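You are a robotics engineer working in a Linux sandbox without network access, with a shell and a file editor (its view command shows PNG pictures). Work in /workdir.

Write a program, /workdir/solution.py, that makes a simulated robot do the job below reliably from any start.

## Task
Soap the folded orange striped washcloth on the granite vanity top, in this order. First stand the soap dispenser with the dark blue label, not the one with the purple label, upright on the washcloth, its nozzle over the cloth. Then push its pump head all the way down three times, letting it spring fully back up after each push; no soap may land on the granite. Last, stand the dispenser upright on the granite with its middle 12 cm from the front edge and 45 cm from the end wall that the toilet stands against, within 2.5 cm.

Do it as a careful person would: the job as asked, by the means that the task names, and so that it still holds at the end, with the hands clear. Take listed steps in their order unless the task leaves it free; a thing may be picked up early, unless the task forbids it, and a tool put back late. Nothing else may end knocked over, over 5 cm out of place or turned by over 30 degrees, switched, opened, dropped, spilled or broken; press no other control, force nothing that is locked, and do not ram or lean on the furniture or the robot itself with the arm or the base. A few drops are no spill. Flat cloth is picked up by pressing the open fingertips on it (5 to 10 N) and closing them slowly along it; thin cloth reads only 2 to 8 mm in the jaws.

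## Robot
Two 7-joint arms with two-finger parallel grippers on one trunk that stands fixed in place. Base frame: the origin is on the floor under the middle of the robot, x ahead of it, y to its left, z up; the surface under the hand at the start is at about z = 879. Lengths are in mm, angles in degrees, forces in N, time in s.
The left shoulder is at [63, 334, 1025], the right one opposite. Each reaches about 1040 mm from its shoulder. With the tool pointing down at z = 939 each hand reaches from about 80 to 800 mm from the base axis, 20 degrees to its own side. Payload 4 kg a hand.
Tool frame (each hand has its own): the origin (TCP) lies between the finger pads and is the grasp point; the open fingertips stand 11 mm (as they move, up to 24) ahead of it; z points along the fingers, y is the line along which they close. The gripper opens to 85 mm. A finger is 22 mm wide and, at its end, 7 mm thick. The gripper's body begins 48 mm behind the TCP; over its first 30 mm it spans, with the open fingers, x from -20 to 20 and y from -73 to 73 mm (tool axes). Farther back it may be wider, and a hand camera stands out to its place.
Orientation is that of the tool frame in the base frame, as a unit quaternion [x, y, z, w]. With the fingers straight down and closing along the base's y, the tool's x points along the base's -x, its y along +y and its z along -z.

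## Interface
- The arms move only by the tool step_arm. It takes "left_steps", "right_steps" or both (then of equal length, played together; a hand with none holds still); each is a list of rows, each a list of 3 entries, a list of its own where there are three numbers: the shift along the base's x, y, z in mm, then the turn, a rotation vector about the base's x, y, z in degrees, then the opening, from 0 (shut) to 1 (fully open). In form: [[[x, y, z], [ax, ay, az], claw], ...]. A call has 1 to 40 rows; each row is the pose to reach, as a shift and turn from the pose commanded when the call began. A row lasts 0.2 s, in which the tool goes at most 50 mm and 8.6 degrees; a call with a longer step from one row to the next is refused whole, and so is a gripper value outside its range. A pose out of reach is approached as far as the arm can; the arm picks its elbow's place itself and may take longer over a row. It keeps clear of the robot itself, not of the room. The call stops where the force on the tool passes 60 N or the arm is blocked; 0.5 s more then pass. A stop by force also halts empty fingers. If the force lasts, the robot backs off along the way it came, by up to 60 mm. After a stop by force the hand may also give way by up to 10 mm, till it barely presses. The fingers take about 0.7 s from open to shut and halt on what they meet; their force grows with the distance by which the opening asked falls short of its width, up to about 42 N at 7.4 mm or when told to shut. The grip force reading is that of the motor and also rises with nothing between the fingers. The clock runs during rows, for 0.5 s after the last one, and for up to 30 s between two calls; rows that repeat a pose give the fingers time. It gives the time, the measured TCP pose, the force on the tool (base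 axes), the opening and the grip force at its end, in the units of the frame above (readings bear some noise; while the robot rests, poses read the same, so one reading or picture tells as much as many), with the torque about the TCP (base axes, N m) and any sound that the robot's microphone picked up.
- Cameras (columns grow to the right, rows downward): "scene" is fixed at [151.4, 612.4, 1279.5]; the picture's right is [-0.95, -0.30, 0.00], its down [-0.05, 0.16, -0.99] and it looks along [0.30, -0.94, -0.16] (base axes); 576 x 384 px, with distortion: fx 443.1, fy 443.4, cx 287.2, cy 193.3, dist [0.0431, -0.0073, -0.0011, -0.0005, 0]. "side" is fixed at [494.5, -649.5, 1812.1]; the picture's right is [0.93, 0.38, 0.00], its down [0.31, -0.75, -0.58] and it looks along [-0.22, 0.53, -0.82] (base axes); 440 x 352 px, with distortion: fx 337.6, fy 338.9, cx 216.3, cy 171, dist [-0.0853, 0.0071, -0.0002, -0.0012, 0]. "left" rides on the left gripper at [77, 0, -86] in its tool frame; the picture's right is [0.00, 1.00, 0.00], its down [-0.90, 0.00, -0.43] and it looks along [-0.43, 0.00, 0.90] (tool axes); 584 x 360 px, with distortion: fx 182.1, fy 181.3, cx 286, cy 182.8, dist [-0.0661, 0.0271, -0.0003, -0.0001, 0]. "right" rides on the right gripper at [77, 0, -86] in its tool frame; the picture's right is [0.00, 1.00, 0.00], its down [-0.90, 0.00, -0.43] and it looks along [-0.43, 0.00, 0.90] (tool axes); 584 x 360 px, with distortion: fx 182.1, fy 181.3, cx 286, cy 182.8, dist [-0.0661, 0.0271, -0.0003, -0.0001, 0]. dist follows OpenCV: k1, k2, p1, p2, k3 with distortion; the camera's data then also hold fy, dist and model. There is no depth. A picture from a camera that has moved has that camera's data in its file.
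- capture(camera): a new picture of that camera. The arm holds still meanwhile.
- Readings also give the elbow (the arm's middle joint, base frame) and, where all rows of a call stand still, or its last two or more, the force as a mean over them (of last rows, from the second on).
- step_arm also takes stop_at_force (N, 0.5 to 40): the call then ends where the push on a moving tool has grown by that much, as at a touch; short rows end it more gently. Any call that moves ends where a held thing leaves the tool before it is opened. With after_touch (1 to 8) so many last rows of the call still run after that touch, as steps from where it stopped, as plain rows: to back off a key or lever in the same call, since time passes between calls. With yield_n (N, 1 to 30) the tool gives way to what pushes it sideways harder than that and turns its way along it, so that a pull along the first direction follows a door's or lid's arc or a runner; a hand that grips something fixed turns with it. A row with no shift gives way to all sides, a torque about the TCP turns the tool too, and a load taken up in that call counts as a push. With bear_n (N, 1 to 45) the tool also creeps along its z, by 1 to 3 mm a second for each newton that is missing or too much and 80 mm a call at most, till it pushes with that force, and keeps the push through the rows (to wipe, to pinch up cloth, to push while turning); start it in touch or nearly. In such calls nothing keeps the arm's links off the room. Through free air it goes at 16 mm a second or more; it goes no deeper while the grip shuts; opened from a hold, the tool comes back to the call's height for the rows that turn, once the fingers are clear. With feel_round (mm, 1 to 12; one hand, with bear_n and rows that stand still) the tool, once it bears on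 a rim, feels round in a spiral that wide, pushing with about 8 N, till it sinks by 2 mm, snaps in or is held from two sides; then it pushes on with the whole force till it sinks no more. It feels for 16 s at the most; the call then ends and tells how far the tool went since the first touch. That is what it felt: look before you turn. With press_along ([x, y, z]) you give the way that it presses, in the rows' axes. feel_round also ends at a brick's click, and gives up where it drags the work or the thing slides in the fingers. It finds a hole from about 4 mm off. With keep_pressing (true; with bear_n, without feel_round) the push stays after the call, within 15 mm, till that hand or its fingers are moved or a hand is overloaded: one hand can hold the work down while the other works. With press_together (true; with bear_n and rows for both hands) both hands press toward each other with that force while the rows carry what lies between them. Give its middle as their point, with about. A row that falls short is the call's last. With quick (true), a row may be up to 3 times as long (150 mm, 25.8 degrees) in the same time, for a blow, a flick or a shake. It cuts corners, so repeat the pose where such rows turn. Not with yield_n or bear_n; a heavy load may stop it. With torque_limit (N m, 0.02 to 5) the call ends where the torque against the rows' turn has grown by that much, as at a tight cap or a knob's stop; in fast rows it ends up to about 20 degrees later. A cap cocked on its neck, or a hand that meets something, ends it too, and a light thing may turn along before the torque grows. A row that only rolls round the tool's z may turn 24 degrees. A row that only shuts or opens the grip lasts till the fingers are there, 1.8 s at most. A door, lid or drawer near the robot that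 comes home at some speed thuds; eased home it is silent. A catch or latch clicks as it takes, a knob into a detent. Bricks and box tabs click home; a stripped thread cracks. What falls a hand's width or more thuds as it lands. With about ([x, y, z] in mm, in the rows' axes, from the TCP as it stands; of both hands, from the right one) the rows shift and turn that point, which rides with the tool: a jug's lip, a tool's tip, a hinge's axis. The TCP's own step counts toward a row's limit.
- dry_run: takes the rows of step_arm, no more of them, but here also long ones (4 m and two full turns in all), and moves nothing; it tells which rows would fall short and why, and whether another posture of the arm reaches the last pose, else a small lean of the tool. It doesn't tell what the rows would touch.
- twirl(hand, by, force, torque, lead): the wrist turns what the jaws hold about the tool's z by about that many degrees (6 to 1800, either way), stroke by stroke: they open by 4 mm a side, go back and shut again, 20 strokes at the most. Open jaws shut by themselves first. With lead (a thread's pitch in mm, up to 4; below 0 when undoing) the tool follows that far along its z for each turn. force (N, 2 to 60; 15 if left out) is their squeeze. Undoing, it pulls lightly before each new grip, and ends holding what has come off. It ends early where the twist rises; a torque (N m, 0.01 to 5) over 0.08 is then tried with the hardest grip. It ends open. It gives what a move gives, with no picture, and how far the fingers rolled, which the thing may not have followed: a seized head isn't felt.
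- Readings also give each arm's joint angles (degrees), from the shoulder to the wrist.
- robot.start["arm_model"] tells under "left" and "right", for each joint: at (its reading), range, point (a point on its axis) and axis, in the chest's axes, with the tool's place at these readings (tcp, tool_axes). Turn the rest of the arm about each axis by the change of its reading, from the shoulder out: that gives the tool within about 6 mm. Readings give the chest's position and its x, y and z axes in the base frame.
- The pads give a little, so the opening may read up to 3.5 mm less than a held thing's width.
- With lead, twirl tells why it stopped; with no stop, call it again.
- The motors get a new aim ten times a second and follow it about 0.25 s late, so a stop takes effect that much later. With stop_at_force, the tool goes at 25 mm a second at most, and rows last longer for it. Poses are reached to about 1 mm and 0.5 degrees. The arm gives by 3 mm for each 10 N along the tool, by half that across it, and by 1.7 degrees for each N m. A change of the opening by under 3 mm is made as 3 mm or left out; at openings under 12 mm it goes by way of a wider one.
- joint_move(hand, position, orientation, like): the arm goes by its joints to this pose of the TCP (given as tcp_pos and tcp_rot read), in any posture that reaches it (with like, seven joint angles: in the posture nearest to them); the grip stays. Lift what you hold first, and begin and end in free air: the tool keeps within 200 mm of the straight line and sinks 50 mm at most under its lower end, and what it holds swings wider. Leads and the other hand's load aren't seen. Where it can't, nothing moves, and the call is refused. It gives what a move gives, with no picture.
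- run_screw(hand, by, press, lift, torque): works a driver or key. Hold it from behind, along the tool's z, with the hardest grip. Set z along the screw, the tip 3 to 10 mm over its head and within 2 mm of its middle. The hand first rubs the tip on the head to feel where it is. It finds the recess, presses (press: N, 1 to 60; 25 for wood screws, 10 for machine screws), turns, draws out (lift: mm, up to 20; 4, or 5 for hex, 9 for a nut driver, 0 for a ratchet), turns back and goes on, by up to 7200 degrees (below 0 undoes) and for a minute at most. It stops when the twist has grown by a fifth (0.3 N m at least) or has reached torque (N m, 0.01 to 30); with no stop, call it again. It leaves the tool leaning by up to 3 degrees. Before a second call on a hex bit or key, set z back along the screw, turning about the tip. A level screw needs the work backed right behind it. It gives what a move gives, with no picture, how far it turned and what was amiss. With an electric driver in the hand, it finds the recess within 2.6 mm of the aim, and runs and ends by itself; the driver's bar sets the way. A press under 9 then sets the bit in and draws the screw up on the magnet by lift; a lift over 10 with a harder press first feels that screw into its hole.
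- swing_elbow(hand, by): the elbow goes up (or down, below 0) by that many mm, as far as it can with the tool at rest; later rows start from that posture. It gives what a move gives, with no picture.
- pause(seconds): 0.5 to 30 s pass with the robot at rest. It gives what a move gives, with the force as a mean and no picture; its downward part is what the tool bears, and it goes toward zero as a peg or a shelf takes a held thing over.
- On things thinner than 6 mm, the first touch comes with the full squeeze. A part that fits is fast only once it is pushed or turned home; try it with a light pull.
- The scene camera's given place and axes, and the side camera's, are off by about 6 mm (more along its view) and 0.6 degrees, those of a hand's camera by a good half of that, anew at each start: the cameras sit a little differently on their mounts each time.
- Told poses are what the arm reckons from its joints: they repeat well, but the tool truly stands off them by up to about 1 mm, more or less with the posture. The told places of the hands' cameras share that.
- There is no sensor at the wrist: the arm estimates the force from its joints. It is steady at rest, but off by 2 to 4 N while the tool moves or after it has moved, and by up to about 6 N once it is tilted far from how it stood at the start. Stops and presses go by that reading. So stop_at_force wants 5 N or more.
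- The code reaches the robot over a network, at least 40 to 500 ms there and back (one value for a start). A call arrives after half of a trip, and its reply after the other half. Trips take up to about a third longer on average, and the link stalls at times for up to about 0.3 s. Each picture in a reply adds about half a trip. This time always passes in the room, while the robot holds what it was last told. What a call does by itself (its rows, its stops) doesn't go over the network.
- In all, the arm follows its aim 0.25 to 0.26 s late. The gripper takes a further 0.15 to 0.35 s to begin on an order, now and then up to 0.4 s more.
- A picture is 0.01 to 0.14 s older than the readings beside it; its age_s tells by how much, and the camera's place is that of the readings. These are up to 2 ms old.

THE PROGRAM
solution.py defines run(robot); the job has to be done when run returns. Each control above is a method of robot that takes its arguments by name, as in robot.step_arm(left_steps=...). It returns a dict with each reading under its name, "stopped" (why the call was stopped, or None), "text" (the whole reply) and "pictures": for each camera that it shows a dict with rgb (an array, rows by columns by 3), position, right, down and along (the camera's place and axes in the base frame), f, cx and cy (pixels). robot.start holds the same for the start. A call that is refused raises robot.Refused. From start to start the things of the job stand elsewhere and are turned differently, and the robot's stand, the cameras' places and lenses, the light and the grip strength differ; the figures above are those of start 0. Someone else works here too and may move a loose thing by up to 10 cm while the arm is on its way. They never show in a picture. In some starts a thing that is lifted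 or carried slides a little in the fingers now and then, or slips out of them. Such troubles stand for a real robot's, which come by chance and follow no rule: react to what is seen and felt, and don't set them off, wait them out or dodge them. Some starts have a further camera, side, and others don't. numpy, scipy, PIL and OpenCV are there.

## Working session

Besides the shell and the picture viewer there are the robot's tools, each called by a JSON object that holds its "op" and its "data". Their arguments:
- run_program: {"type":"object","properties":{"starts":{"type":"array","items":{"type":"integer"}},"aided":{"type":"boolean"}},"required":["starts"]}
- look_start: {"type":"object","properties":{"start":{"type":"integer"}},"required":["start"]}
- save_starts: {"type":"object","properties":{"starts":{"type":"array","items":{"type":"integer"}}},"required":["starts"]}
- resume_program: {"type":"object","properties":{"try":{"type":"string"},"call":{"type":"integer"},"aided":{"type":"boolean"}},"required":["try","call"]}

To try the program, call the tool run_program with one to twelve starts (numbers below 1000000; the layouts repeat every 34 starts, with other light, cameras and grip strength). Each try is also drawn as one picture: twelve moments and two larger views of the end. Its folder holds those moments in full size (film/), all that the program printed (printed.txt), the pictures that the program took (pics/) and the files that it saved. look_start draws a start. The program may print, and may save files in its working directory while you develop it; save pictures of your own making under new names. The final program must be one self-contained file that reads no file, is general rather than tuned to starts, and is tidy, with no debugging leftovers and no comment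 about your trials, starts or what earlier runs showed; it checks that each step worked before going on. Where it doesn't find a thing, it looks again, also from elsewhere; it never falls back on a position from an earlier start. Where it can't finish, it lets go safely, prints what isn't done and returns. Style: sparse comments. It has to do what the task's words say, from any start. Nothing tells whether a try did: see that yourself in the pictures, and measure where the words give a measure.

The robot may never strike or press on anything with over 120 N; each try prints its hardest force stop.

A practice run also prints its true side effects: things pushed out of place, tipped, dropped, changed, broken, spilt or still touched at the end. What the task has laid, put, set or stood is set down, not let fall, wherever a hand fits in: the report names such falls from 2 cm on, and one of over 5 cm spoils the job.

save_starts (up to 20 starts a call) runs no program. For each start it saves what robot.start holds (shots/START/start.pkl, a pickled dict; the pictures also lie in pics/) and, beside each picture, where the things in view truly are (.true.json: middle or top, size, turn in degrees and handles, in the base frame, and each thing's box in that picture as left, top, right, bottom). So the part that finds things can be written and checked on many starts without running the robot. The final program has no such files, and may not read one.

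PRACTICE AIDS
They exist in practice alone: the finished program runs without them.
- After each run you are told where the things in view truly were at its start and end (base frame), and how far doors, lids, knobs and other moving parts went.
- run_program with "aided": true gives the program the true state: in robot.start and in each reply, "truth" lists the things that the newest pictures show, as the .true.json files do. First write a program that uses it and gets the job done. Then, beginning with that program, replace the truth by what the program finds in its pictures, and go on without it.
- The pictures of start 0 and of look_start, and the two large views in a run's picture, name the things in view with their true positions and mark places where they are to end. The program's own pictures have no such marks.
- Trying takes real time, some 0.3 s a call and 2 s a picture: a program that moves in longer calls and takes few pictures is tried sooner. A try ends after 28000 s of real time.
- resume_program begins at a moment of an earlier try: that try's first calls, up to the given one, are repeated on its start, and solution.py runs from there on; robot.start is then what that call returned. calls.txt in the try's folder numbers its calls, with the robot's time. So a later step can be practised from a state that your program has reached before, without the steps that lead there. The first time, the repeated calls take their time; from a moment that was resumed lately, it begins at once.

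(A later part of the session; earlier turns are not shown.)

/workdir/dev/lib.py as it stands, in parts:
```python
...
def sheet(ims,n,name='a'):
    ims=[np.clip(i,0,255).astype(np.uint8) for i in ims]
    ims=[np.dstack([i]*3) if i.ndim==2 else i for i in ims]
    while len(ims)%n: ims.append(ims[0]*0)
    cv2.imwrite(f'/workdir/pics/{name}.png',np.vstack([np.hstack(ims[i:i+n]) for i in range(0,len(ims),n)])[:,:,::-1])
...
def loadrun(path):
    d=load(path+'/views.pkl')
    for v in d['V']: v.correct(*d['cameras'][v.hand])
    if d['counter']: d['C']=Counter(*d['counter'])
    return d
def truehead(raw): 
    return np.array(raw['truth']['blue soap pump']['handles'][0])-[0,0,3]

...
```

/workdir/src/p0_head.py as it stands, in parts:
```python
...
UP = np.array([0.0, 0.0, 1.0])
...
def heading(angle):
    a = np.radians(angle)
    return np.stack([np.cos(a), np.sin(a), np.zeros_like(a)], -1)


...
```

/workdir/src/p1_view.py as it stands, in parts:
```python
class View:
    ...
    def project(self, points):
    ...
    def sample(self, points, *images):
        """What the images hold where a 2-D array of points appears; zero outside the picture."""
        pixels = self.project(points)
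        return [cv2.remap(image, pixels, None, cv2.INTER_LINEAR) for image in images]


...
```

```bash
cd /workdir && cat src/p5_plan.py src/p6_job.py
```

```text
def other(hand):
    return HANDS[1 - HANDS.index(hand)]


def grasp_pose(foot, azimuth, tilt, back=0):
    """The pose that has the collar between the pads near their tips, or one so far back from it."""
    axes = tool_axes(azimuth, tilt)
    return foot + UP * COLLAR_HEIGHT - (8 + back) * axes[:, 2], axes


def held_foot(arms, hand):
    """Where the foot of a dispenser is that this hand holds by the collar."""
    return arms.position(hand) + 8 * arms.axes(hand)[:, 2] - UP * COLLAR_HEIGHT


def push_pose(point, azimuth, tilt):
    """The pose in which the lowest part of the shut fingertips is at this point."""
    axes = tool_axes(azimuth, tilt)
    return point - axes @ [-11 * min(tilt / 10, 1), 0, 24], axes


def clearance(points, pose, opening=GRASP_OPENING):
    """The least distance from these points to the gripper, as it comes in along its fingers to this pose."""
    boxes = gripper_boxes(opening)
    boxes[:, 0, 2] -= STANDOFF
    local = ((points - pose[0]) @ pose[1])[:, None]
    return np.linalg.norm(np.maximum(np.maximum(boxes[:, 0] - local, local - boxes[:, 1]), 0), axis=2).min(initial=100)


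def rank_grasps(arms, dispenser, goal, obstacles):
    """Ways (hand, azimuth, tilt, azimuth at the goal) to move the dispenser by its collar, best first."""
    foot, ways = dispenser.at(0), []

    def cost(hand, place, azimuth, tilt):
        strain = max(arms.strain(hand, *grasp_pose(place + UP * up, azimuth, tilt, back))
                     for up, back in ((0, 0), (CARRY_HEIGHT, 0), (0, STANDOFF)))
        if strain > 1:
            return np.inf
        near = obstacles[(level_distance(obstacles, place) < 250) & (obstacles[:, 2] > place[2] + 70)]
        crowding = max(0, 30 - clearance(near, grasp_pose(place, azimuth, tilt)))
        return 25 * strain ** 2 + crowding ** 2 / 10 + 0.3 * abs(wrap(azimuth - bearing(place - arms.shoulder[hand])))

    for hand, tilt in itertools.product(HANDS, range(30, 86, 5)):
        firsts, lasts = (bearing(place - arms.shoulder[hand]) + np.arange(-60, 61, 10) for place in (foot, goal))
        last_costs = np.array([cost(hand, goal, last, tilt) for last in lasts])
        for first in firsts:
            room = min(clearance(dispenser.nozzle_points(), grasp_pose(foot, first, tilt), opening)
                       for opening in (2 * HEAD_RADIUS, GRASP_OPENING))
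            costs = last_costs + 0.2 * abs(wrap(lasts - first))
            total = cost(hand, foot, first, tilt) + costs.min() + 0.7 * abs(tilt - 40) + 3 * max(0, 12 - room)
            if room > 6 and np.isfinite(total):
                ways.append((total, hand, first, tilt, lasts[costs.argmin()]))
    return [way[1:] for way in sorted(ways)]


def way_out(dispenser, end, obstacles):
    """Where to take the dispenser first, unturned: narrow end first, as thin things beside it may not show."""
    start = dispenser.at(0)
    if level_distance(obstacles, start).min() > 130:
        return start
    squeeze = np.column_stack([heading(dispenser.nozzle), heading(dispenser.nozzle + 90) * BODY_SHORT / BODY_LONG])
    angles = np.arange(0, 360, 5.0)
    exits = start + 80 * heading(angles)
    gaps = spatial.cKDTree(obstacles @ squeeze).query(np.linspace(start, exits, 10) @ squeeze)[0] - BODY_SHORT
    crowding = (np.maximum(0, 18 - gaps) ** 2).mean(0)
    return exits[(level_distance(exits, end) + 5 * crowding + 600 * np.cos(np.radians(angles - dispenser.nozzle)) ** 2).argmin()]


def detour(counter, start, end, obstacles):
    """The corner of a short way over the top that keeps the dispenser's body off the obstacles."""
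    tree = spatial.cKDTree(obstacles[:, :2])
    offsets = np.arange(-200, 201, 20)
    corners = grid((start + end) / 2, counter.inward, counter.leftward, offsets, offsets).reshape(-1, 3)
    inward = counter.measure(corners)[:, 0]
    corners = corners[(inward > 2 * BODY_LONG) & (inward < TOP_DEPTH - BODY_LONG)]
    costs = 0.05 * level_distance(corners, (start + end) / 2)
    for tip in (start, end):
        gaps = tree.query(np.linspace(tip, corners, 25)[..., :2])[0] - BODY_LONG
        costs = costs + level_distance(corners, tip) * (1 + (np.maximum(0, 35 - gaps) ** 2).mean(0) / 100)
    return corners[costs.argmin()]


def rank_vantages(arms, counter, hand, targets):
    """High poses from which this hand's camera sees the targets, out of the other arm's way, best first."""
    middle, poses = np.mean(targets, 0), []
    busy = np.concatenate([np.linspace(arms.shoulder[other(hand)], target, 12) for target in targets])
    for distance, direction in itertools.product(range(250, 701, 50), range(-105, 106, 15)):
        spot = (middle - distance * heading(direction)) * [1, 1, 0] + UP * (counter.origin[2] + LOOK_HEIGHT)
        natural = bearing(spot - arms.shoulder[hand])
        azimuth = natural + np.clip(wrap(direction - natural), -60, 60)
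        aside = wrap(direction - azimuth)
        tilt = np.clip(np.degrees(np.arctan2(distance * np.cos(np.radians(aside)), LOOK_HEIGHT)) + 5, 35, 60)
        pose = spot, tool_axes(azimuth, tilt)
        strain = arms.strain(hand, *pose)
        own_side = (spot - middle)[1] * arms.shoulder[hand][1] > 0
        if (own_side and abs(spot[1]) < 450 and counter.measure(spot)[0] < 300 and strain < 0.7
                and level_distance(busy, spot).min() > 270):
            poses.append((distance + 3 * abs(aside) + 100 * strain, len(poses), pose))
    return [pose for *_, pose in sorted(poses)]


class Job:
    def __init__(self, robot):
        self.arms = Arms(robot)
        self.views = [self.arms.view(hand, robot.start["pictures"][hand]) for hand in HANDS]
        self.top, self.cameras = TOP_GUESS, None
        self.counter = self.cloth = self.goal = self.dispenser = self.obstacles = None
        self.cloth_views, self.slid, self.pushes = [], 0, 0
        self.to_do = ["stand the dispenser on the cloth", "push the pump three times", "stand it at its place"]

    # Looking

    def snap(self, *hands):
        views = [self.arms.view(hand) for hand in hands or HANDS]
        for view in views if self.cameras else ():
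            view.correct(*self.cameras[view.hand])
        self.views += views
        return views

    def travel(self, hand, position, axes):
        """Take an empty hand to a pose, over the heads of the things on the top."""
        here, height = self.arms.position(hand), self.top + TRAVEL_HEIGHT
        turn = np.linalg.norm(self.arms.change(hand, position, axes)[1])
        if level_distance(here, position) > 20 or turn > 12:
            if here[2] < height - 5:
                self.arms.move(hand, here + UP * (height - here[2]))
            if position[2] < height - 5:
                self.arms.move(hand, position + UP * (height - position[2]), axes)
        self.arms.move(hand, position, axes)

    def go_to_first(self, hand, poses):
        for pose in poses[:8]:
            if self.arms.reaches(hand, [pose]):
                self.travel(hand, *pose)
                return

    def watch(self, hand, *targets, skip=0):
        self.go_to_first(hand, rank_vantages(self.arms, self.counter, hand, targets)[skip:])

    def map_top(self):
        """Calibrate the cameras on all the views so far and fit the front edge; tells if that worked."""
        for view in self.views:
            view.position, view.axes = view.told
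        calibration = calibrate(self.views, self.top)
        if calibration is None:
            return False
        errors, self.top = calibration
        for view in self.views:
            view.position, view.axes = view.mounted(errors[view.hand])
        self.cameras = {hand: (errors[hand], *exposure) for hand, exposure in exposures(self.views, self.top).items()}
        for view in self.views:
            view.correct(*self.cameras[view.hand])
        counter = guess_front(self.views, self.top)
        self.counter = counter and refine_front(self.views, counter)
        return self.counter is not None

    def find_things(self):
        """Turn the hands over and find the top, the cloth and the blue soap, looking round if need be."""
        for hand in HANDS:
            self.arms.turn_over(hand, self.top + LOOK_HEIGHT + 10)
            self.arms.set_opening(hand, GRASP_OPENING)
        homes = {hand: self.arms.position(hand) for hand in HANDS}
        for azimuth, tilt in ((0, 0), (0, 55), (-40, 45), (40, 45)):
            for hand in HANDS if tilt else ():
                self.go_to_first(hand, [(homes[hand] + 80 * heading(0), tool_axes(azimuth, tilt))])
            self.snap()
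            if self.map_top():
                self.cloth, soap = find_cloth(self.views, self.counter), find_soap(self.views, self.counter)
                if self.cloth is not None and len(soap):
                    return soap[0]
        raise Trouble("the granite top, the cloth or the blue dispenser was not found")

    def look_for_wall(self):
        """Work along the front edge to the right till the end wall has been seen from near enough."""
        start = place = self.counter.measure(self.cloth)[1]
        for inward in (60, 130, 60, 130):
            spot = self.counter.point(inward, place, LOOK_HEIGHT)
            azimuth = bearing(spot - self.arms.shoulder["right"])
            azimuth += np.clip(wrap(self.counter.angle - 60 - azimuth), -30, 30)
            poses = [(spot - back * heading(azimuth), tool_axes(azimuth, tilt))
                     for back in (0, 60, 120, 180) for tilt in (30, 40, 50, 60)]
            self.go_to_first("right", [pose for pose in poses if self.arms.strain("right", *pose) < 0.9])
            self.snap("right")
            wall = find_end_wall(self.views, self.counter, start)
            if wall is not None and place - wall < GOAL_FROM_WALL + 50:
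                return
            place = place - 150 if wall is None else wall + GOAL_FROM_WALL

    def survey(self):
        soap = self.find_things()
        self.look_for_wall()
        for hand in HANDS:
            self.watch(hand, soap)
        self.snap()
        wall = find_end_wall(self.views, self.counter, self.counter.measure(self.cloth)[1]) if self.map_top() else None
        if wall is None:
            raise Trouble("the front edge or the end wall was not found")
        self.goal = self.counter.point(GOAL_FROM_EDGE, wall + GOAL_FROM_WALL)
        self.cloth_views = list(self.views)
        self.locate(soap)
        self.obstacles = find_obstacles(self.views, self.counter, self.dispenser)

    def track_cloth(self, views):
        """Fit the cloth in all the views that were taken since it last moved."""
        cloth = find_cloth(views, self.counter, last_seen=self.cloth)
        if cloth is not None:
            self.cloth_views = self.cloth_views + views if cloth is self.cloth else views
            pooled_fit = find_cloth(self.cloth_views, self.counter)
            self.cloth = cloth if pooled_fit is None else pooled_fit

    def locate(self, near):
        """Find the dispenser and the cloth in fresh pictures; tells whether a hand had to move for it."""
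        views = []
        for attempt in range(4):
            for hand in HANDS if attempt else ():
                self.watch(hand, near, skip=3 * (attempt - 1))
            views += self.snap()
            self.track_cloth(views[-2:])
            dispenser = find_dispenser(views, self.counter, self.cloth, self.dispenser)
            if dispenser is not None:
                self.dispenser = dispenser
                return attempt > 0
        raise Trouble("the blue dispenser was not seen standing")

    def still_there(self):
        """A look from right above, where the hand's shadow may dim the head."""
        views = self.snap()
        (_, here), (_, around) = (fit_head(views, self.counter, self.dispenser.head, reach, 0) for reach in (6, 100))
        note("still", here, around)
        return here > max(0.15, 0.4 * around)

    # Moving the dispenser

    def choose_grasp(self, goal, skip):
        foot, up = self.dispenser.at(0), UP * CARRY_HEIGHT
        ways = rank_grasps(self.arms, self.dispenser, goal, self.obstacles)
        for hand, first, tilt, last in (ways[skip:] + ways)[:12]:
            self.watch(other(hand), foot, goal)
            if self.arms.reaches(hand, [grasp_pose(foot + 2 * up, first, tilt, STANDOFF), grasp_pose(foot, first, tilt),
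                                        grasp_pose(foot + up, first, tilt), grasp_pose(goal + up, last, tilt),
                                        grasp_pose(goal, last, tilt), grasp_pose(goal, last, tilt, STANDOFF)]):
                return hand, first, tilt, last
        raise Trouble("no hand reaches both the dispenser and its place")

    def pick(self, hand, azimuth, tilt):
        """Shut the fingers on the collar, after a last look from close by; tells whether they hold it."""
        arms, planned = self.arms, self.dispenser
        self.travel(hand, *grasp_pose(planned.at(0), azimuth, tilt, STANDOFF))
        arms.set_opening(hand, GRASP_OPENING)
        looked_round = self.locate(planned.at(0))
        seen = self.dispenser
        if looked_round or level_distance(seen.head, planned.head) > 15 or abs(wrap(seen.nozzle - planned.nozzle)) > 12:
            return False
        arms.move(hand, *grasp_pose(seen.at(0), azimuth, tilt), pace=20)
        arms.set_opening(hand, 0)
        self.slid = 0
        if abs(arms.opening(hand) - 2 * HEAD_RADIUS) < 5:
            return True
        self.let_go(hand)
        self.locate(seen.at(0))
        return False

    def check_hold(self, hand):
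        """See how far the dispenser has slid down in the fingers."""
        if not self.arms.holds(hand):
            raise Trouble("the dispenser slipped out of the fingers")
        expected = held_foot(self.arms, hand) + UP * HEAD_HEIGHT
        head, score = fit_head(self.snap(), self.counter, expected - UP * self.slid, 10, 46)
        if score > 0.5:
            self.slid = np.clip(expected[2] - head[2], 0, HEAD_HEIGHT - COLLAR_HEIGHT)
        note("slid", self.slid, score, *(head - expected))

    def carry(self, hand, foot, azimuth, tilt):
        """Take the held dispenser to low over this place, in short stages that make up for any slide."""
        here, turn = held_foot(self.arms, hand), wrap(azimuth - 90 - bearing(self.arms.axes(hand)[:, 1]))
        for left in np.linspace(1, 0, 2 + int(level_distance(here, foot) / CARRY_STAGE))[1:]:
            place = (foot + left * (here - foot)) * [1, 1, 0] + UP * (self.top + CARRY_HEIGHT)
            for _ in range(3):
                before = self.slid
                self.arms.move(hand, *grasp_pose(place + UP * before, azimuth - left * turn, tilt), pace=20)
                self.check_hold(hand)
                if self.slid < before + 5:
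                    break

    def set_down(self, hand, surface):
        """Lower the held dispenser till it bears on the surface, at about this height."""
        arms = self.arms
        for _ in range(4):
            before = held_foot(arms, hand)[2]
            depths = np.arange(3, max(before - surface, 0) + 16, 3)[:40]
            if not arms.play(hand, -depths[:, None] * UP, stop_at_force=7) or not arms.holds(hand):
                break
            height = held_foot(arms, hand)[2]
            if height < surface + self.slid + 5 or height > before - 3:
                return
        raise Trouble("the dispenser did not come to stand")

    def let_go(self, hand):
        self.arms.set_opening(hand, GRASP_OPENING)
        self.arms.move(hand, self.arms.position(hand) - STANDOFF * self.arms.axes(hand)[:, 2], pace=25)

    def transfer(self, onto_cloth, attempt):
        """One go at standing the dispenser on the cloth or at its last place; it ends with a new look."""
        hand, first, tilt, last = self.choose_grasp(self.cloth if onto_cloth else self.goal, skip=3 * (attempt // 2))
        if not self.pick(hand, first, tilt):
            return
        start, goal = self.dispenser.at(0), self.cloth if onto_cloth else self.goal
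        clear = way_out(self.dispenser, goal, self.obstacles)
        corner = detour(self.counter, clear, goal, self.obstacles)
        share = level_distance(clear, corner) / (level_distance(clear, corner) + level_distance(corner, goal) + 1)
        way = [(start, first), (clear, first), (corner, first + share * wrap(last - first))]
        try:
            for place, azimuth in way:
                self.carry(hand, place, azimuth, tilt)
            for _ in range(3):
                self.carry(hand, goal, last, tilt)
                if onto_cloth:
                    self.track_cloth(self.views[-2:])
                if not onto_cloth or level_distance(self.cloth, goal) < 12:
                    break
                goal = self.cloth
            self.set_down(hand, goal[2])
            self.dispenser.nozzle += last - first
        except Trouble as trouble:
            print(f"Trying again: {trouble}.")
            if self.arms.holds(hand):
                for place, azimuth in way[::-1]:
                    self.carry(hand, place, azimuth, tilt)
                self.set_down(hand, start[2])
        place = held_foot(self.arms, hand)
        self.let_go(hand)
        self.locate(place)

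    def stands_on_cloth(self):
        tip = self.dispenser.head + NOZZLE_REACH * heading(self.dispenser.nozzle)
        return (level_distance(self.dispenser.head, self.cloth) < 25
                and level_distance(tip, self.cloth) < CLOTH_SIDE / 2 - 15)

    def stands_at_goal(self):
        return level_distance(self.dispenser.head, self.goal) < 10

    def stand(self, onto_cloth):
        stands = self.stands_on_cloth if onto_cloth else self.stands_at_goal
        for attempt in range(8):
            if stands():
                return
            self.transfer(onto_cloth, attempt)
        if not stands():
            raise Trouble("the dispenser could not be stood in its place")

    # Pumping

    def choose_push(self, worker):
        """The most upright way (hand, azimuth, tilt) to push the head, with the hand at work if it can."""
        head = self.dispenser.head
        for tilt, hand in itertools.product(range(0, 61, 5), (worker, other(worker))):
            azimuth = bearing(head - self.arms.shoulder[hand])
            poses = [push_pose(head + UP * up, azimuth, tilt + 20 * (hand != worker)) for up in (45, -40)]
            if max(self.arms.strain(hand, *pose) for pose in poses) < 0.85 and self.arms.reaches(hand, poses):
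                return hand, azimuth, tilt + 20 * (hand != worker)
        raise Trouble("no hand reaches the pump head")

    def stroke(self, hand, azimuth, tilt):
        """Push the head in steps till it is felt on its end stop, and rise clear; tells how far it went."""
        arms = self.arms
        arms.move(hand, *push_pose(self.dispenser.head + 8 * UP, azimuth, tilt), pace=15)
        idle, heights, forces, bottomed = arms.push(hand), [arms.position(hand)[2]], [0], False
        while not bottomed and heights[0] - heights[-1] < (40 if forces[-1] > 3 else 24):
            if PUSH_STEP * (len(heights) - 1) - (heights[0] - heights[-1]) > 30:
                # A far-stretched arm lags; it only presses harder in one unbroken push.
                rest = float(np.clip(PUSH_FORCE - forces[-1], 5, 40))
                bottomed = bool(arms.play(hand, -UP * np.arange(3, 49, 3)[:, None], stop_at_force=rest))
                break
            if arms.play(hand, -UP * PUSH_STEP * np.array([[0.5], [1], [1], [1]])):
                break
            heights.append(arms.position(hand)[2])
            forces.append(max(forces[-1], arms.push(hand) - idle))
            travel = np.interp(2.5, forces, heights) - heights[-1]
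            bottomed = forces[-1] > PUSH_FORCE or travel > PUMP_STROKE and heights[-2] - heights[-1] < 1
        travel = np.interp(2.5, forces, heights) - heights[-1]
        note("stroke", travel, bottomed, np.round(heights[0] - np.array(heights), 1).tolist(), np.round(forces).tolist())
        arms.play(hand, UP * np.linspace(0.1, 1, 10)[:, None] * PUSH_STEP * len(heights))
        arms.move(hand, *push_pose(self.dispenser.head + 45 * UP, azimuth, tilt))
        if travel > 0 and not (bottomed and travel > CLOTH_GIVE):
            raise Trouble("the pump head was not felt to go from its top to its end stop")
        arms.pause(1.5)
        return bottomed

    def pump(self):
        for _ in range(5):
            self.stand(onto_cloth=True)
            worker = min(HANDS, key=lambda hand: np.linalg.norm(self.arms.position(hand) - self.dispenser.head))
            hand, azimuth, tilt = self.choose_push(worker)
            if hand != worker:
                self.watch(worker, self.cloth)
            self.travel(hand, *push_pose(self.dispenser.head + 45 * UP, azimuth, tilt))
            self.arms.set_opening(hand, 0)
            while self.still_there() and self.stroke(hand, azimuth, tilt):
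                self.pushes += 1
                if self.pushes == PUSHES:
                    return
            self.watch(hand, self.cloth)
            self.locate(self.cloth)
        raise Trouble("the pump head was not met where it was seen")

    def withdraw(self):
        """Set down what a hand still holds, and raise both hands clear."""
        for hand in HANDS:
            try:
                if self.arms.holds(hand):
                    self.set_down(hand, self.top)
                    self.let_go(hand)
                here = self.arms.position(hand)
                if here[2] < self.top + TRAVEL_HEIGHT:
                    self.arms.move(hand, here + UP * (self.top + TRAVEL_HEIGHT + 20 - here[2]))
            except (Trouble, self.arms.robot.Refused) as trouble:
                print(f"The {hand} hand stays where it is: {trouble}.")

    def do(self):
        self.survey()
        for step in (lambda: self.stand(onto_cloth=True), self.pump, lambda: self.stand(onto_cloth=False)):
            step()
            del self.to_do[0]


def run(robot):
    job = Job(robot)
    try:
        job.do()
    except (Trouble, robot.Refused) as trouble:
        print(f"Stopped: {trouble}. Not done: {'; '.join(job.to_do)}.")
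    else:
        print("Done: the cloth is soaped and the dispenser stands at its place.")
    job.withdraw()
```

```bash
cd /workdir && cat dev/hooks.py dev/lib.py dev/t13.py; ls runs | tail -30
```

```text
# ---- development hooks ----
import pickle as _pickle, traceback as _tb, time as _time
_L = []
_S = dict(truth={}, rel=None, t=0, events=[], views=[], errs=[])
def note(*a):
    _L.append('   ' + ' '.join(f'{x:.2f}' if isinstance(x, (float, np.floating)) else str(x) for x in a))
def _event(s):
    _S['events'].append(f"t={_S['t']:.0f} {s}"); _L.append('!! ' + s)
class _Proxy:
    def __init__(self, robot):
        self._r = robot; self.start = robot.start; self.Refused = robot.Refused; self._see(robot.start); self.n = 0; self.last = robot.start
    def _see(self, r, hand=None):
        for t in r.get('truth') or []:
            n = t['name']; old = _S['truth'].get(n); _S['truth'][n] = t
            if old is None or 'centre' not in t or 'clip' in n or n == 'blue soap pump': continue
            d = np.array(t['centre']) - old['centre']
            if n == 'blue soap bottle':
                held = [h for h in HANDS if self.last[h + '_grip_force'] > 10 and 5 < self.last[h + '_opening'] < 60]
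                if held and hand:
                    p = np.array(self.last[held[0] + '_tcp_pos']); R = Rotation.from_quat(self.last[held[0] + '_tcp_rot']).as_matrix()
                    az = bearing(R[:, 1]) + 90; c = t['centre'] - p
                    rel = np.array([c @ heading(az), c @ heading(az + 90), c[2], wrap(t['yaw'] - az), t['tilt']])
                    if _S['rel'] is not None and abs(rel - _S['rel']).max() > 2.5: _event(f'slide {np.round(rel - _S["rel"], 0).tolist()}')
                    if _S['rel'] is None: note('rel', *rel)
                    _S['rel'] = rel; continue
                if held: continue
                if _S['rel'] is not None: _S['rel'] = None; note('released', t['centre'], t['yaw'], t['tilt']); continue
            if np.linalg.norm(d[:2]) > 3.5 or abs(d[2]) > 11: _event(f"moved {n} {d.tolist()} yaw {old.get('yaw')}>{t.get('yaw')} tilt {t.get('tilt')}")
    def __getattr__(self, name):
        def call(**k):
            try: r = getattr(self._r, name)(**k)
            except self.Refused as e: _event(f'refused {name} {e}'); raise
            self.n += 1
            hand = k.get('hand') or k.get('camera') or ('left' if 'left_steps' in k else 'right')
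            if name == 'capture': _L.append(f'{self.n} capture {hand}')
            elif name == 'dry_run':
                if 'would fall short' in r['text']: _L.append(f'{self.n} dry {hand} ' + r['text'][:300].replace('\n', ' '))
            else:
                self.last = r; _S['t'] = r['time_s']
                _L.append(f"{self.n} {name} {hand} t={r['time_s']} p={r[hand + '_tcp_pos']} F={r[hand + '_force']} o={r[hand + '_opening']}/{r[hand + '_grip_force']} q={np.round(r[hand + '_joint angles']).astype(int).tolist()} {(r['stopped'] or '')[30:70]}")
                for t in r.get('truth') or []:
                    if t['name'] == 'blue soap pump' and (t['now'] > 0.2 or _S.get('down')):
                        _L[-1] += f" PUMP {t['now']}"; _S['down'] = t['now'] > 0.2
                        _S.setdefault('pump', []).append((t['now'], r[hand + '_force'][2]))
                extra = [x for x in r['text'].split('\n') if x and not x.startswith(('left_', 'right_', 'chest', 'time_s')) and 'as much as was asked' not in x and 'joints allow' not in x]
                if extra: _event(str(extra)[:260])
            self._see(r, None if name == 'capture' else hand)
            return r
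        return call
_view0 = Arms.view
def _view(self, hand, picture=None):
    picture = picture or self.robot.capture(camera=hand)['pictures'][hand]
    _S['views'].append(dict(picture, hand=hand, tcp=self.now[hand + '_tcp_pos'], rot=self.now[hand + '_tcp_rot'], opening=self.opening(hand), truth=dict(_S['truth']), t=_S['t']))
    return _view0(self, hand, picture)
Arms.view = _view
def _wrap(cls, name, after=None):
    f = getattr(cls, name)
    def g(self, *a, **k):
        _L.append(f'> {name} {[np.round(x).tolist() if isinstance(x, (np.ndarray, float)) else x for x in a]} {k or ""}')
        r = f(self, *a, **k)
        if after: after(self, r)
        return r
    setattr(cls, name, g)
def _true_goal():
    V = _S['truth'].get('vanity top')
    return V and np.array(V['top']) - 40 * heading(V['yaw'] - 180.) + 30 * heading(V['yaw'] - 90.)
def _located(job, r):
    T = _S['truth']; p = T.get('blue soap pump'); b = T.get('blue soap bottle')
    if r: _event('had to look again')
    if p and b:
        e = job.dispenser.head - p['handles'][0] + [0, 0, 3]; n = wrap(job.dispenser.nozzle - b['yaw'] + 90); c = (job.cloth - T['orange washcloth']['centre'])[:2]
        note('ERR head', *e, 'nozzle', n, 'cloth', *c); _S['errs'].append([np.linalg.norm(e[:2]), abs(e[2]), abs(n), np.linalg.norm(c)])
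_wrap(Job, 'locate', _located)
def _still(job, r):
    a, b = map(float, [x for x in _L if x.startswith('   still')][-1].split()[1:]); _S.setdefault('still', []).append([a, a / b])
    if not r: _event('not still there')
    else: _located(job, False)
_wrap(Job, 'still_there', _still)
def _held(job, r):
    a = [float(x) for x in _L[-1].split()[1:]]; hand = [h for h in HANDS if job.arms.holds(h)][0]
    true = held_foot(job.arms, hand)[2] + 82 - _S['truth']['blue soap bottle']['centre'][2] if 'blue soap bottle' in _S['truth'] else a[0]
    _L[-1] += f' true {true:.1f}'; _S.setdefault('held', []).append([a[1], -abs(a[0] - max(true, 0))])
_wrap(Job, 'check_hold', _held)
_wrap(Job, 'choose_grasp', lambda j, r: (note('grasp', *r), _S.setdefault('plans', []).append(f'{r[0][0]}{r[1]:.0f}/{r[2]}/{r[3]:.0f}')))
_wrap(Job, 'choose_push', lambda j, r: (note('push', *r), _S.__setitem__('push', f'{r[0][0]}{r[1]:.0f}/{r[2]}')))
_wrap(Job, 'map_top', lambda j, r: note('top', j.top, j.cameras and {h: (np.round(c[0], 2).tolist(), c[1].astype(int).tolist(), round(c[2], 2)) for h, c in j.cameras.items()}, j.counter))
for _n in ('pick', 'carry', 'set_down', 'let_go', 'stroke', 'watch', 'look_for_wall', 'withdraw'): _wrap(Job, _n)
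_init0 = Job.__init__
def _init(self, robot): _init0(self, robot); _S['job'] = self
Job.__init__ = _init
_run0 = run
def run(robot):
    t0 = _time.process_time()
    try: _run0(_Proxy(robot))
    except Exception: print(_tb.format_exc()[-900:])
    job = _S['job']; g = _true_goal()
    s = f"plans {_S.get('plans')} {_S.get('push')} cpu {_time.process_time() - t0:.0f} trust {job.cameras and [round(float(c[2]), 2) for c in job.cameras.values()]}"
    if g is not None and job.goal is not None and _S['errs']:
        s += f" goal {np.round(job.goal - g).astype(int).tolist()} end {np.round(_S['truth']['blue soap bottle']['centre'] - g)[:2].tolist()} maxerr {np.round(np.max(_S['errs'], 0), 1).tolist()}"
    P = np.array(_S.get('pump', [(0, 0)])); mid = P[(P[:, 0] > 5) & (P[:, 0] < 12.5)]
    s += f" bottoms {int(((P[1:, 0] > 12.8) & (P[:-1, 0] <= 12.8)).sum())} at {np.median(mid[:, 1] / (mid[:, 0] + 3) * 16) if len(mid) else 0:.0f}N max {P[:, 1].max():.0f}N still {np.round(np.min(_S.get('still', [[0, 0]]), 0), 1).tolist()} held {np.round(np.min(_S.get('held', [[0, 0]]), 0), 1).tolist()}"
    print(s); print('\n'.join(_S['events'][:14]))
    open('log.txt', 'w').write('\n'.join(_L) + '\n')
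    _pickle.dump(dict(views=_S['views'], truth=_S['truth'], obstacles=job.obstacles, cameras=job.cameras, top=job.top, counter=job.counter and (job.counter.origin, job.counter.angle)), open('views.pkl', 'wb'))
import glob,pickle,time,sys
for f in sorted(glob.glob('/workdir/src/p*.py')): exec(compile(open(f).read(),f,'exec'))
NOTES=[]
def note(*a): NOTES.append(a)
def load(path):
    d=pickle.load(open(path,'rb'))
    d['V']=[View(v,v['hand'],np.array(v['tcp']),Rotation.from_quat(v['rot']).as_matrix(),v['opening']) for v in d['views']]
    return d
def sheet(ims,n,name='a'):
    ims=[np.clip(i,0,255).astype(np.uint8) for i in ims]
    ims=[np.dstack([i]*3) if i.ndim==2 else i for i in ims]
    while len(ims)%n: ims.append(ims[0]*0)
    cv2.imwrite(f'/workdir/pics/{name}.png',np.vstack([np.hstack(ims[i:i+n]) for i in range(0,len(ims),n)])[:,:,::-1])
np.set_printoptions(precision=2,suppress=True,linewidth=170)
def loadrun(path):
    d=load(path+'/views.pkl')
    for v in d['V']: v.correct(*d['cameras'][v.hand])
    if d['counter']: d['C']=Counter(*d['counter'])
    return d
def truehead(raw): 
    return np.array(raw['truth']['blue soap pump']['handles'][0])-[0,0,3]

def plot(curves,name='a',w=1100,h=130):
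    ims=[]
    for x,y,*lab in curves:
        im=np.full((h,w,3),255,np.uint8); lo,hi=min(y.min(),0),y.max()
        pts=np.column_stack([(x-x.min())/np.ptp(x)*(w-1),(h-5)-(y-lo)/(hi-lo+1e-9)*(h-10)]).astype(np.int32)
        cv2.polylines(im,[pts],False,(0,0,200),1); cv2.putText(im,f'{lab} max {hi:.2f} at {x[y.argmax()]:.0f}',(300,15),0,0.5,(0,0,0)); im[-1]=0
        ims.append(im)
    sheet(ims,1,name)
exec(open('/workdir/dev/lib.py').read())
cases=[];held=[]
for r in sorted(glob.glob('runs/01[57]_*')):
    d=loadrun(r); log=open(r+'/log.txt').read().split('\n'); n=2
    for i,l in enumerate(log):
        if 'capture' in l: n+=1
        if l.startswith('> still_there') and not (r.endswith('78') and d['views'][n]['t']>70):
            V=d['V'][n:n+2]; cases.append((r[-7:],V,truehead(d['views'][n+1]),d['C']))
    for i,v in enumerate(d['views']):
        if 20<v['opening']<30: 
            k=i if v['hand']=='left' else i-1
            held.append((r[-7:],d['V'][k:k+2],truehead(v),d['C'],v))
rim=heading(np.arange(0,360,15.))
def mk(sm,mask,sw=0.15,rs=(7.5,)):
    def f(v,p):
        (a,),(b,o)=v.sample(p+rim*11.5,v.pale),v.sample(p+rim*16.5,v.pale,v.open)
        s=np.minimum(np.tanh((a-b)/.1),np.clip((a-.6)/0.25,0,1))
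        for r in rs: s=s-sm*np.tanh(abs(a-v.sample(p+rim*r,v.pale)[0])/sw)**2/len(rs)
        return (s*(b>0)*(1-mask*(1-o))).mean(1).clip(0)**3
    return f
g=np.arange(-60,61,2.); off=np.reshape(np.meshgrid(g,g,[0]),(3,-1)).T; far=np.linalg.norm(off,axis=1)
g=np.arange(-12,13,2.); off3=np.reshape(np.meshgrid(g,g,np.arange(-50,51,2.)),(3,-1)).T; far3=np.linalg.norm(off3,axis=1)
for name,f in [('plain',mk(0,0)),('mask',mk(0,1)),('sm',mk(.7,0)),('sm mask',mk(.7,1)),('sm.4 mask.5',mk(.4,.5)),('sm1 wide',mk(1,0,.25)),('sm1 wide mask.5',mk(1,.5,.25)),('sm1 wide mask1',mk(1,1,.25))]:
    T=[];F=[];E=[]
    for r,V,h,C in cases:
        s=sum(v.trust**2*f(v,(h+off)[:,None]) for v in V)*(C.measure(h+off)[:,0]<480)
        T.append(s[far<9].max()); E.append(far[far<9][s[far<9].argmax()]); F.append(s[far>12].max())
    T,F=np.array(T),np.array(F)
    print(name,len(T),'true',np.sort(T)[:3],'false',np.sort(F)[-2:],'ratio',np.sort(T/F)[:5],'err',np.mean(E).round(1))
    T=[];E=[]
    for r,V,h,C,raw in held:
        s=sum(v.trust**2*f(v,(h+off3)[:,None]) for v in V); T.append(s.max()); E.append(off3[s.argmax()])
    E=np.array(E); print('    held',len(T),np.sort(T)[:3],'z',E[:,2].astype(int).tolist(),'xy',np.linalg.norm(E[:,:2],axis=1).max().round(1))
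ims=[[v for v in V if v.hand==raw['hand']][0].rgb[:240,150:430] for r,V,h,C,raw in held]
sheet([cv2.resize(i,(210,180)) for i in ims[-12:]],6)
010_start41
010_start42
012_start43
012_start71
013_start43
013_start71
014_start71
015_start68
015_start69
015_start70
015_start71
015_start72
015_start73
015_start74
015_start75
016_start71
017_start105
017_start72
017_start76
017_start77
017_start78
017_start79
017_start80
017_start81
018_start139
018_start78
018_start80
018_start82
018_start83
018_start84
```

```bash
cd /workdir && for r in runs/018_start78 runs/018_start82 runs/018_start139; do echo $r; grep -E '^   slid|^> carry' $r/log.txt | cut -c1-110; done
```

```text
runs/018_start78
> carry ['right', [654.0, 114.0, 876.0], 67.0, 35] 
   slid 40.08 0.69 -10.97 -3.68 -40.08 true -1.7
   slid 39.81 0.85 -10.12 -2.46 -39.81 true -1.9
> carry ['right', [588.0, 69.0, 876.0], 67.0, 35] 
   slid 39.81 0.26 0.40 1.20 -0.41 true -1.6
   slid 39.81 0.21 10.06 -6.30 -7.08 true -1.5
> carry ['right', [463.0, -27.0, 887.0], 68.0, 35] 
   slid 39.81 0.27 8.00 4.00 -75.81 true -1.9
   slid 36.67 0.61 6.38 -1.34 -36.67 true -0.6
   slid 0.00 1.06 2.00 -2.00 0.89 true -1.1
   slid 0.00 0.96 0.67 -1.92 0.00 true -1.5
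> carry ['right', [338.0, -122.0, 898.0], 68.0, 35] 
   slid 0.00 1.55 1.00 -2.38 1.31 true -2.2
   slid 0.00 1.43 1.09 -2.59 0.82 true -1.9
   slid 0.00 1.59 1.31 -2.01 0.95 true -2.0
   slid 0.00 1.76 0.15 -1.57 2.66 true -1.8
> carry ['right', [338.0, -121.0, 897.0], 58.0, 40] 
   slid 0.35 1.81 1.39 -2.56 -0.35 true -0.2
> carry ['right', [292.0, -186.0, 897.0], 58.0, 40] 
   slid 0.02 1.66 0.20 -2.79 -0.02 true -0.0
   slid 0.37 1.73 0.26 -3.05 -0.37 true 0.1
> carry ['right', [322.0, -209.0, 888.0], 56.0, 40] 
   slid 0.00 1.67 0.23 -2.26 0.21 true -0.1
> carry ['right', [351.0, -351.0, 880.0], 47.0, 40] 
   slid 0.00 1.69 -0.81 -1.82 1.19 true -0.5
   slid 0.00 1.46 -0.73 -1.97 0.43 true -0.6
   slid 0.00 1.50 -0.17 -1.65 0.82 true -0.5
   slid 0.00 1.09 -0.06 -1.34 1.36 true -0.3
runs/018_start82
> carry ['right', [703.0, 114.0, 882.0], 65.0, 40] 
   slid 0 0.36 9.67 0.42 14.58 true 2.7
> carry ['right', [642.0, 63.0, 882.0], 65.0, 40] 
   slid 0 0.42 8.50 -0.81 -48.38 true 3.1
   slid 39.92 0.77 7.65 -4.83 -39.92 true 3.2
   slid 43.00 0.89 7.76 -4.69 -44.42 true 3.4
> carry ['right', [535.0, -10.0, 890.0], 64.0, 40] 
   slid 30.09 0.71 6.21 -4.17 -30.09 true 3.0
   slid 1.09 1.05 1.50 -1.50 -1.09 true 2.9
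   slid 1.33 1.36 1.61 -1.47 -1.33 true 3.1
   slid 1.20 1.38 2.38 -1.75 -1.20 true 2.9
> carry ['right', [388.0, -122.0, 897.0], 63.0, 40] 
   slid 1.06 1.54 1.61 -2.04 -1.06 true 3.0
   slid 2.40 1.81 1.51 -2.92 -2.40 true 3.4
   slid 2.32 1.78 1.53 -2.75 -2.32 true 3.9
   slid 6.49 1.71 0.51 -2.17 -6.49 true 9.0
   slid 7.46 1.78 -0.33 -3.18 -7.46 true 8.4
> carry ['right', [387.0, -123.0, 899.0], 53.0, 40] 
   slid 0.00 1.72 1.11 -2.44 0.25 true 1.7
> carry ['right', [326.0, -175.0, 899.0], 53.0, 40] 
   slid 0.00 1.78 0.94 -2.47 0.38 true 0.8
   slid 0.00 1.79 0.29 -2.12 0.34 true 1.6
   slid 0.00 1.72 0.80 -2.04 0.54 true 0.8
> carry ['right', [363.0, -263.0, 889.0], 45.0, 40] 
   slid 0.12 1.68 0.07 -1.77 -0.12 true 0.4
   slid 0.00 1.76 -0.40 -2.03 0.98 true 0.8
   slid 0.00 1.68 -0.53 -2.58 0.67 true 0.5
> carry ['right', [400.0, -350.0, 879.0], 36.0, 40] 
   slid 0.19 1.66 -0.62 -2.99 -0.19 true 1.6
   slid 0.35 1.55 -0.94 -2.31 -0.35 true 0.4
   slid 0.27 1.57 -1.18 -1.98 -0.27 true 1.4
runs/018_start139
> carry ['right', [771.0, 249.0, 880.0], 40.0, 80] 
   slid 0.89 1.49 1.25 -1.75 -0.89 true 2.1
> carry ['right', [764.0, 170.0, 880.0], 40.0, 80] 
   slid 0.49 1.66 1.74 -1.64 -0.49 true 1.7
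   slid 0.00 1.57 0.64 -0.70 0.15 true 0.4
> carry ['right', [774.0, 109.0, 889.0], 34.0, 80] 
   slid 0.03 1.49 1.82 -1.58 -0.03 true 1.6
   slid 0.00 1.49 2.12 -1.30 0.31 true 1.5
> carry ['right', [784.0, 47.0, 897.0], 28.0, 80] 
   slid 0.28 1.61 1.28 -1.96 -0.28 true 2.2
   slid 0.32 1.55 1.56 -1.33 -0.32 true 1.4
> carry ['right', [782.0, 48.0, 900.0], 28.0, 80] 
   slid 1.66 1.66 -0.05 -2.76 -1.66 true 4.6
> carry ['right', [782.0, 48.0, 900.0], 28.0, 80] 
   slid 2.08 1.63 -0.44 -1.97 -2.08 true 4.6
> carry ['right', [870.0, -31.0, 889.0], 21.0, 80] 
   slid 1.53 1.63 0.65 -1.94 -1.53 true 3.5
   slid 2.64 1.69 1.60 -1.87 -2.64 true 4.3
   slid 2.98 1.64 2.04 -1.88 -2.98 true 3.6
> carry ['right', [958.0, -110.0, 879.0], 14.0, 80] 
   slid 2.60 1.69 1.50 -1.81 -2.60 true 3.8
   slid 2.66 1.65 1.76 -1.80 -2.66 true 3.7
   slid 2.92 1.71 2.28 -2.33 -2.92 true 3.8
```

```bash
cd /workdir && cat > dev/t14.py <<'E'
exec(open('/workdir/dev/lib.py').read())
d=loadrun(sys.argv[1])
ims=[]
for i,v in enumerate(d['views']):
    if 20<v['opening']<30:
        k=i if v['hand']=='left' else i-1
        row=[]
        for V in d['V'][k:k+2]:
            h=truehead(v); px=V.project(h[None])[0]
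            s=1 if V.hand==v['hand'] else 3
            w,hh=int(130/s),int(110/s)
            im=cv2.getRectSubPix(V.rgb.astype(np.uint8),(2*w,2*hh),(float(px[0]),float(px[1]+20/s)))
            row.append(cv2.resize(im,(200,170)))
        ims+=row if v['hand']=='left' else row[::-1]
print(len(ims))
sheet(ims[:36],6)
E
python3 dev/t14.py runs/018_start82
```

```text
46
```

View /workdir/pics/a.png

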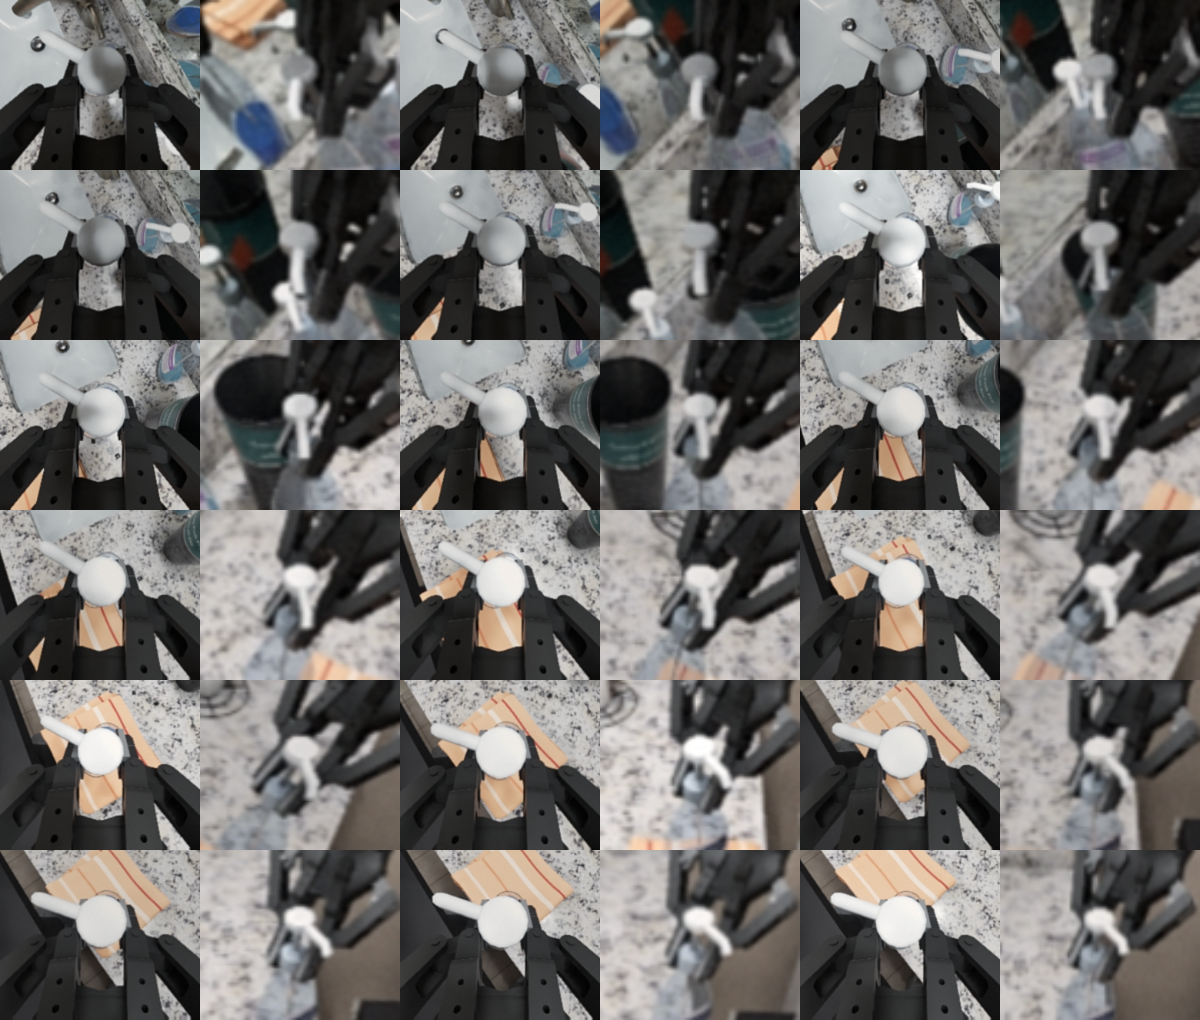

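```bash
cd /workdir && cat > dev/t15.py <<'E'
exec(open('/workdir/dev/lib.py').read())
held=[]
for r in sorted(glob.glob('runs/01[578]_*')+glob.glob('runs/019_*')):
    d=loadrun(r)
    for i,v in enumerate(d['views']):
        if 20<v['opening']<30: 
            k=i if v['hand']=='left' else i-1
            R=Rotation.from_quat(v['rot']).as_matrix()
            e=np.array(v['tcp'])+8*R[:,2]+UP*43
            held.append((r[-7:],d['V'][i],d['V'][k:k+2],truehead(d['views'][k+1]),e))
print(len(held))
T=np.array([h-e for r,v,V,h,e in held]); print(np.percentile(T,[0,5,50,95,100],axis=0))
rim=heading(np.arange(0,360,15.))
def mk(rough,w=0.15,dr=1.5,pw=1):
    def f(v,p):
        g=np.log(v.grey+15)
        a,b=(v.sample(p+rim*r,g)[0] for r in (14-dr,14+dr))
        s=np.tanh(abs(a-b)/w)
        c,dd=(v.sample(p+rim*r,g)[0] for r in (14-3*dr,14-5*dr))
        s=s-rough*(np.tanh(abs(a-c)/w)+np.tanh(abs(c-dd)/w))/2
        return s.mean(1)
    return f
g=np.arange(-8,8.1,1.); off3=np.reshape(np.meshgrid(g,g,np.arange(-46,7,1.)),(3,-1)).T
for name,f in [('r0',mk(0)),('r.5',mk(.5)),('r1',mk(1)),('r1 w.1',mk(1,.1)),('r1 w.25',mk(1,.25)),('r1 dr1',mk(1,dr=1)),('r1 dr2',mk(1,dr=2))]:
    out=[]
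    for r,v,V,h,e in held:
        p=e+off3; s=f(v,p[:,None]); far=abs(p[:,2]-h[2])>12
        out.append([s[~far].max(),s[far].max(),p[s.argmax(),2]-h[2]])
    o=np.array(out); print(name,'true',np.sort(o[:,0])[:4],'false',np.sort(o[:,1])[-3:],'margin',np.sort(o[:,0]-o[:,1])[:4],'z',np.percentile(o[:,2],[0,5,50,95,100]))
ims=[v.rgb[:300,150:430] for r,v,V,h,e in held if (h-e)[2]<-6]
print([(r,np.round(h-e)) for r,v,V,h,e in held if (h-e)[2]<-6])
sheet(ims[:8],4)
E
python3 dev/t15.py
```

```text
145
[[ -2.15  -2.78 -39.08]
 [ -1.11  -2.01  -5.7 ]
 [  0.11  -0.25  -0.77]
 [  1.24   1.16   1.64]
 [  2.03   3.29   2.17]]
r0 true [0.68 0.69 0.7  0.72] false [0.96 0.96 0.97] margin [-0.08 -0.05 -0.04 -0.04] z [-23.5  -21.42  -4.03   2.67  10.98]
r.5 true [0.63 0.64 0.64 0.64] false [0.82 0.83 0.84] margin [0.01 0.01 0.01 0.01] z [-11.46 -10.91  -6.05  -1.67   2.34]
r1 true [0.39 0.39 0.4  0.4 ] false [0.77 0.79 0.82] margin [-0.05 -0.02  0.    0.  ] z [-40.27 -10.97  -6.87  -1.93   0.44]
r1 w.1 true [0.3  0.31 0.33 0.33] false [0.84 0.84 0.85] margin [-0.13 -0.05 -0.05 -0.03] z [-35.77 -12.15  -7.53  -2.53   1.34]
r1 w.25 true [0.44 0.45 0.45 0.47] false [0.67 0.68 0.73] margin [0.03 0.03 0.04 0.05] z [-11.    -9.79  -5.84  -1.65   0.44]
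r1 dr1 true [0.41 0.42 0.46 0.47] false [0.64 0.65 0.66] margin [0.05 0.06 0.07 0.07] z [-9.46 -8.95 -5.65 -2.78 -2.1 ]
r1 dr2 true [0.34 0.34 0.35 0.38] false [0.86 0.87 0.87] margin [-0.11 -0.09 -0.08 -0.07] z [-42.83 -14.12  -7.87  -2.06   5.69]
[('start78', array([  1.,   2., -39.])), ('start80', array([ 0., -1., -8.])), ('start80', array([-0.,  0., -7.])), ('start82', array([ 0., -1., -9.])), ('start82', array([-0., -2., -8.]))]
```

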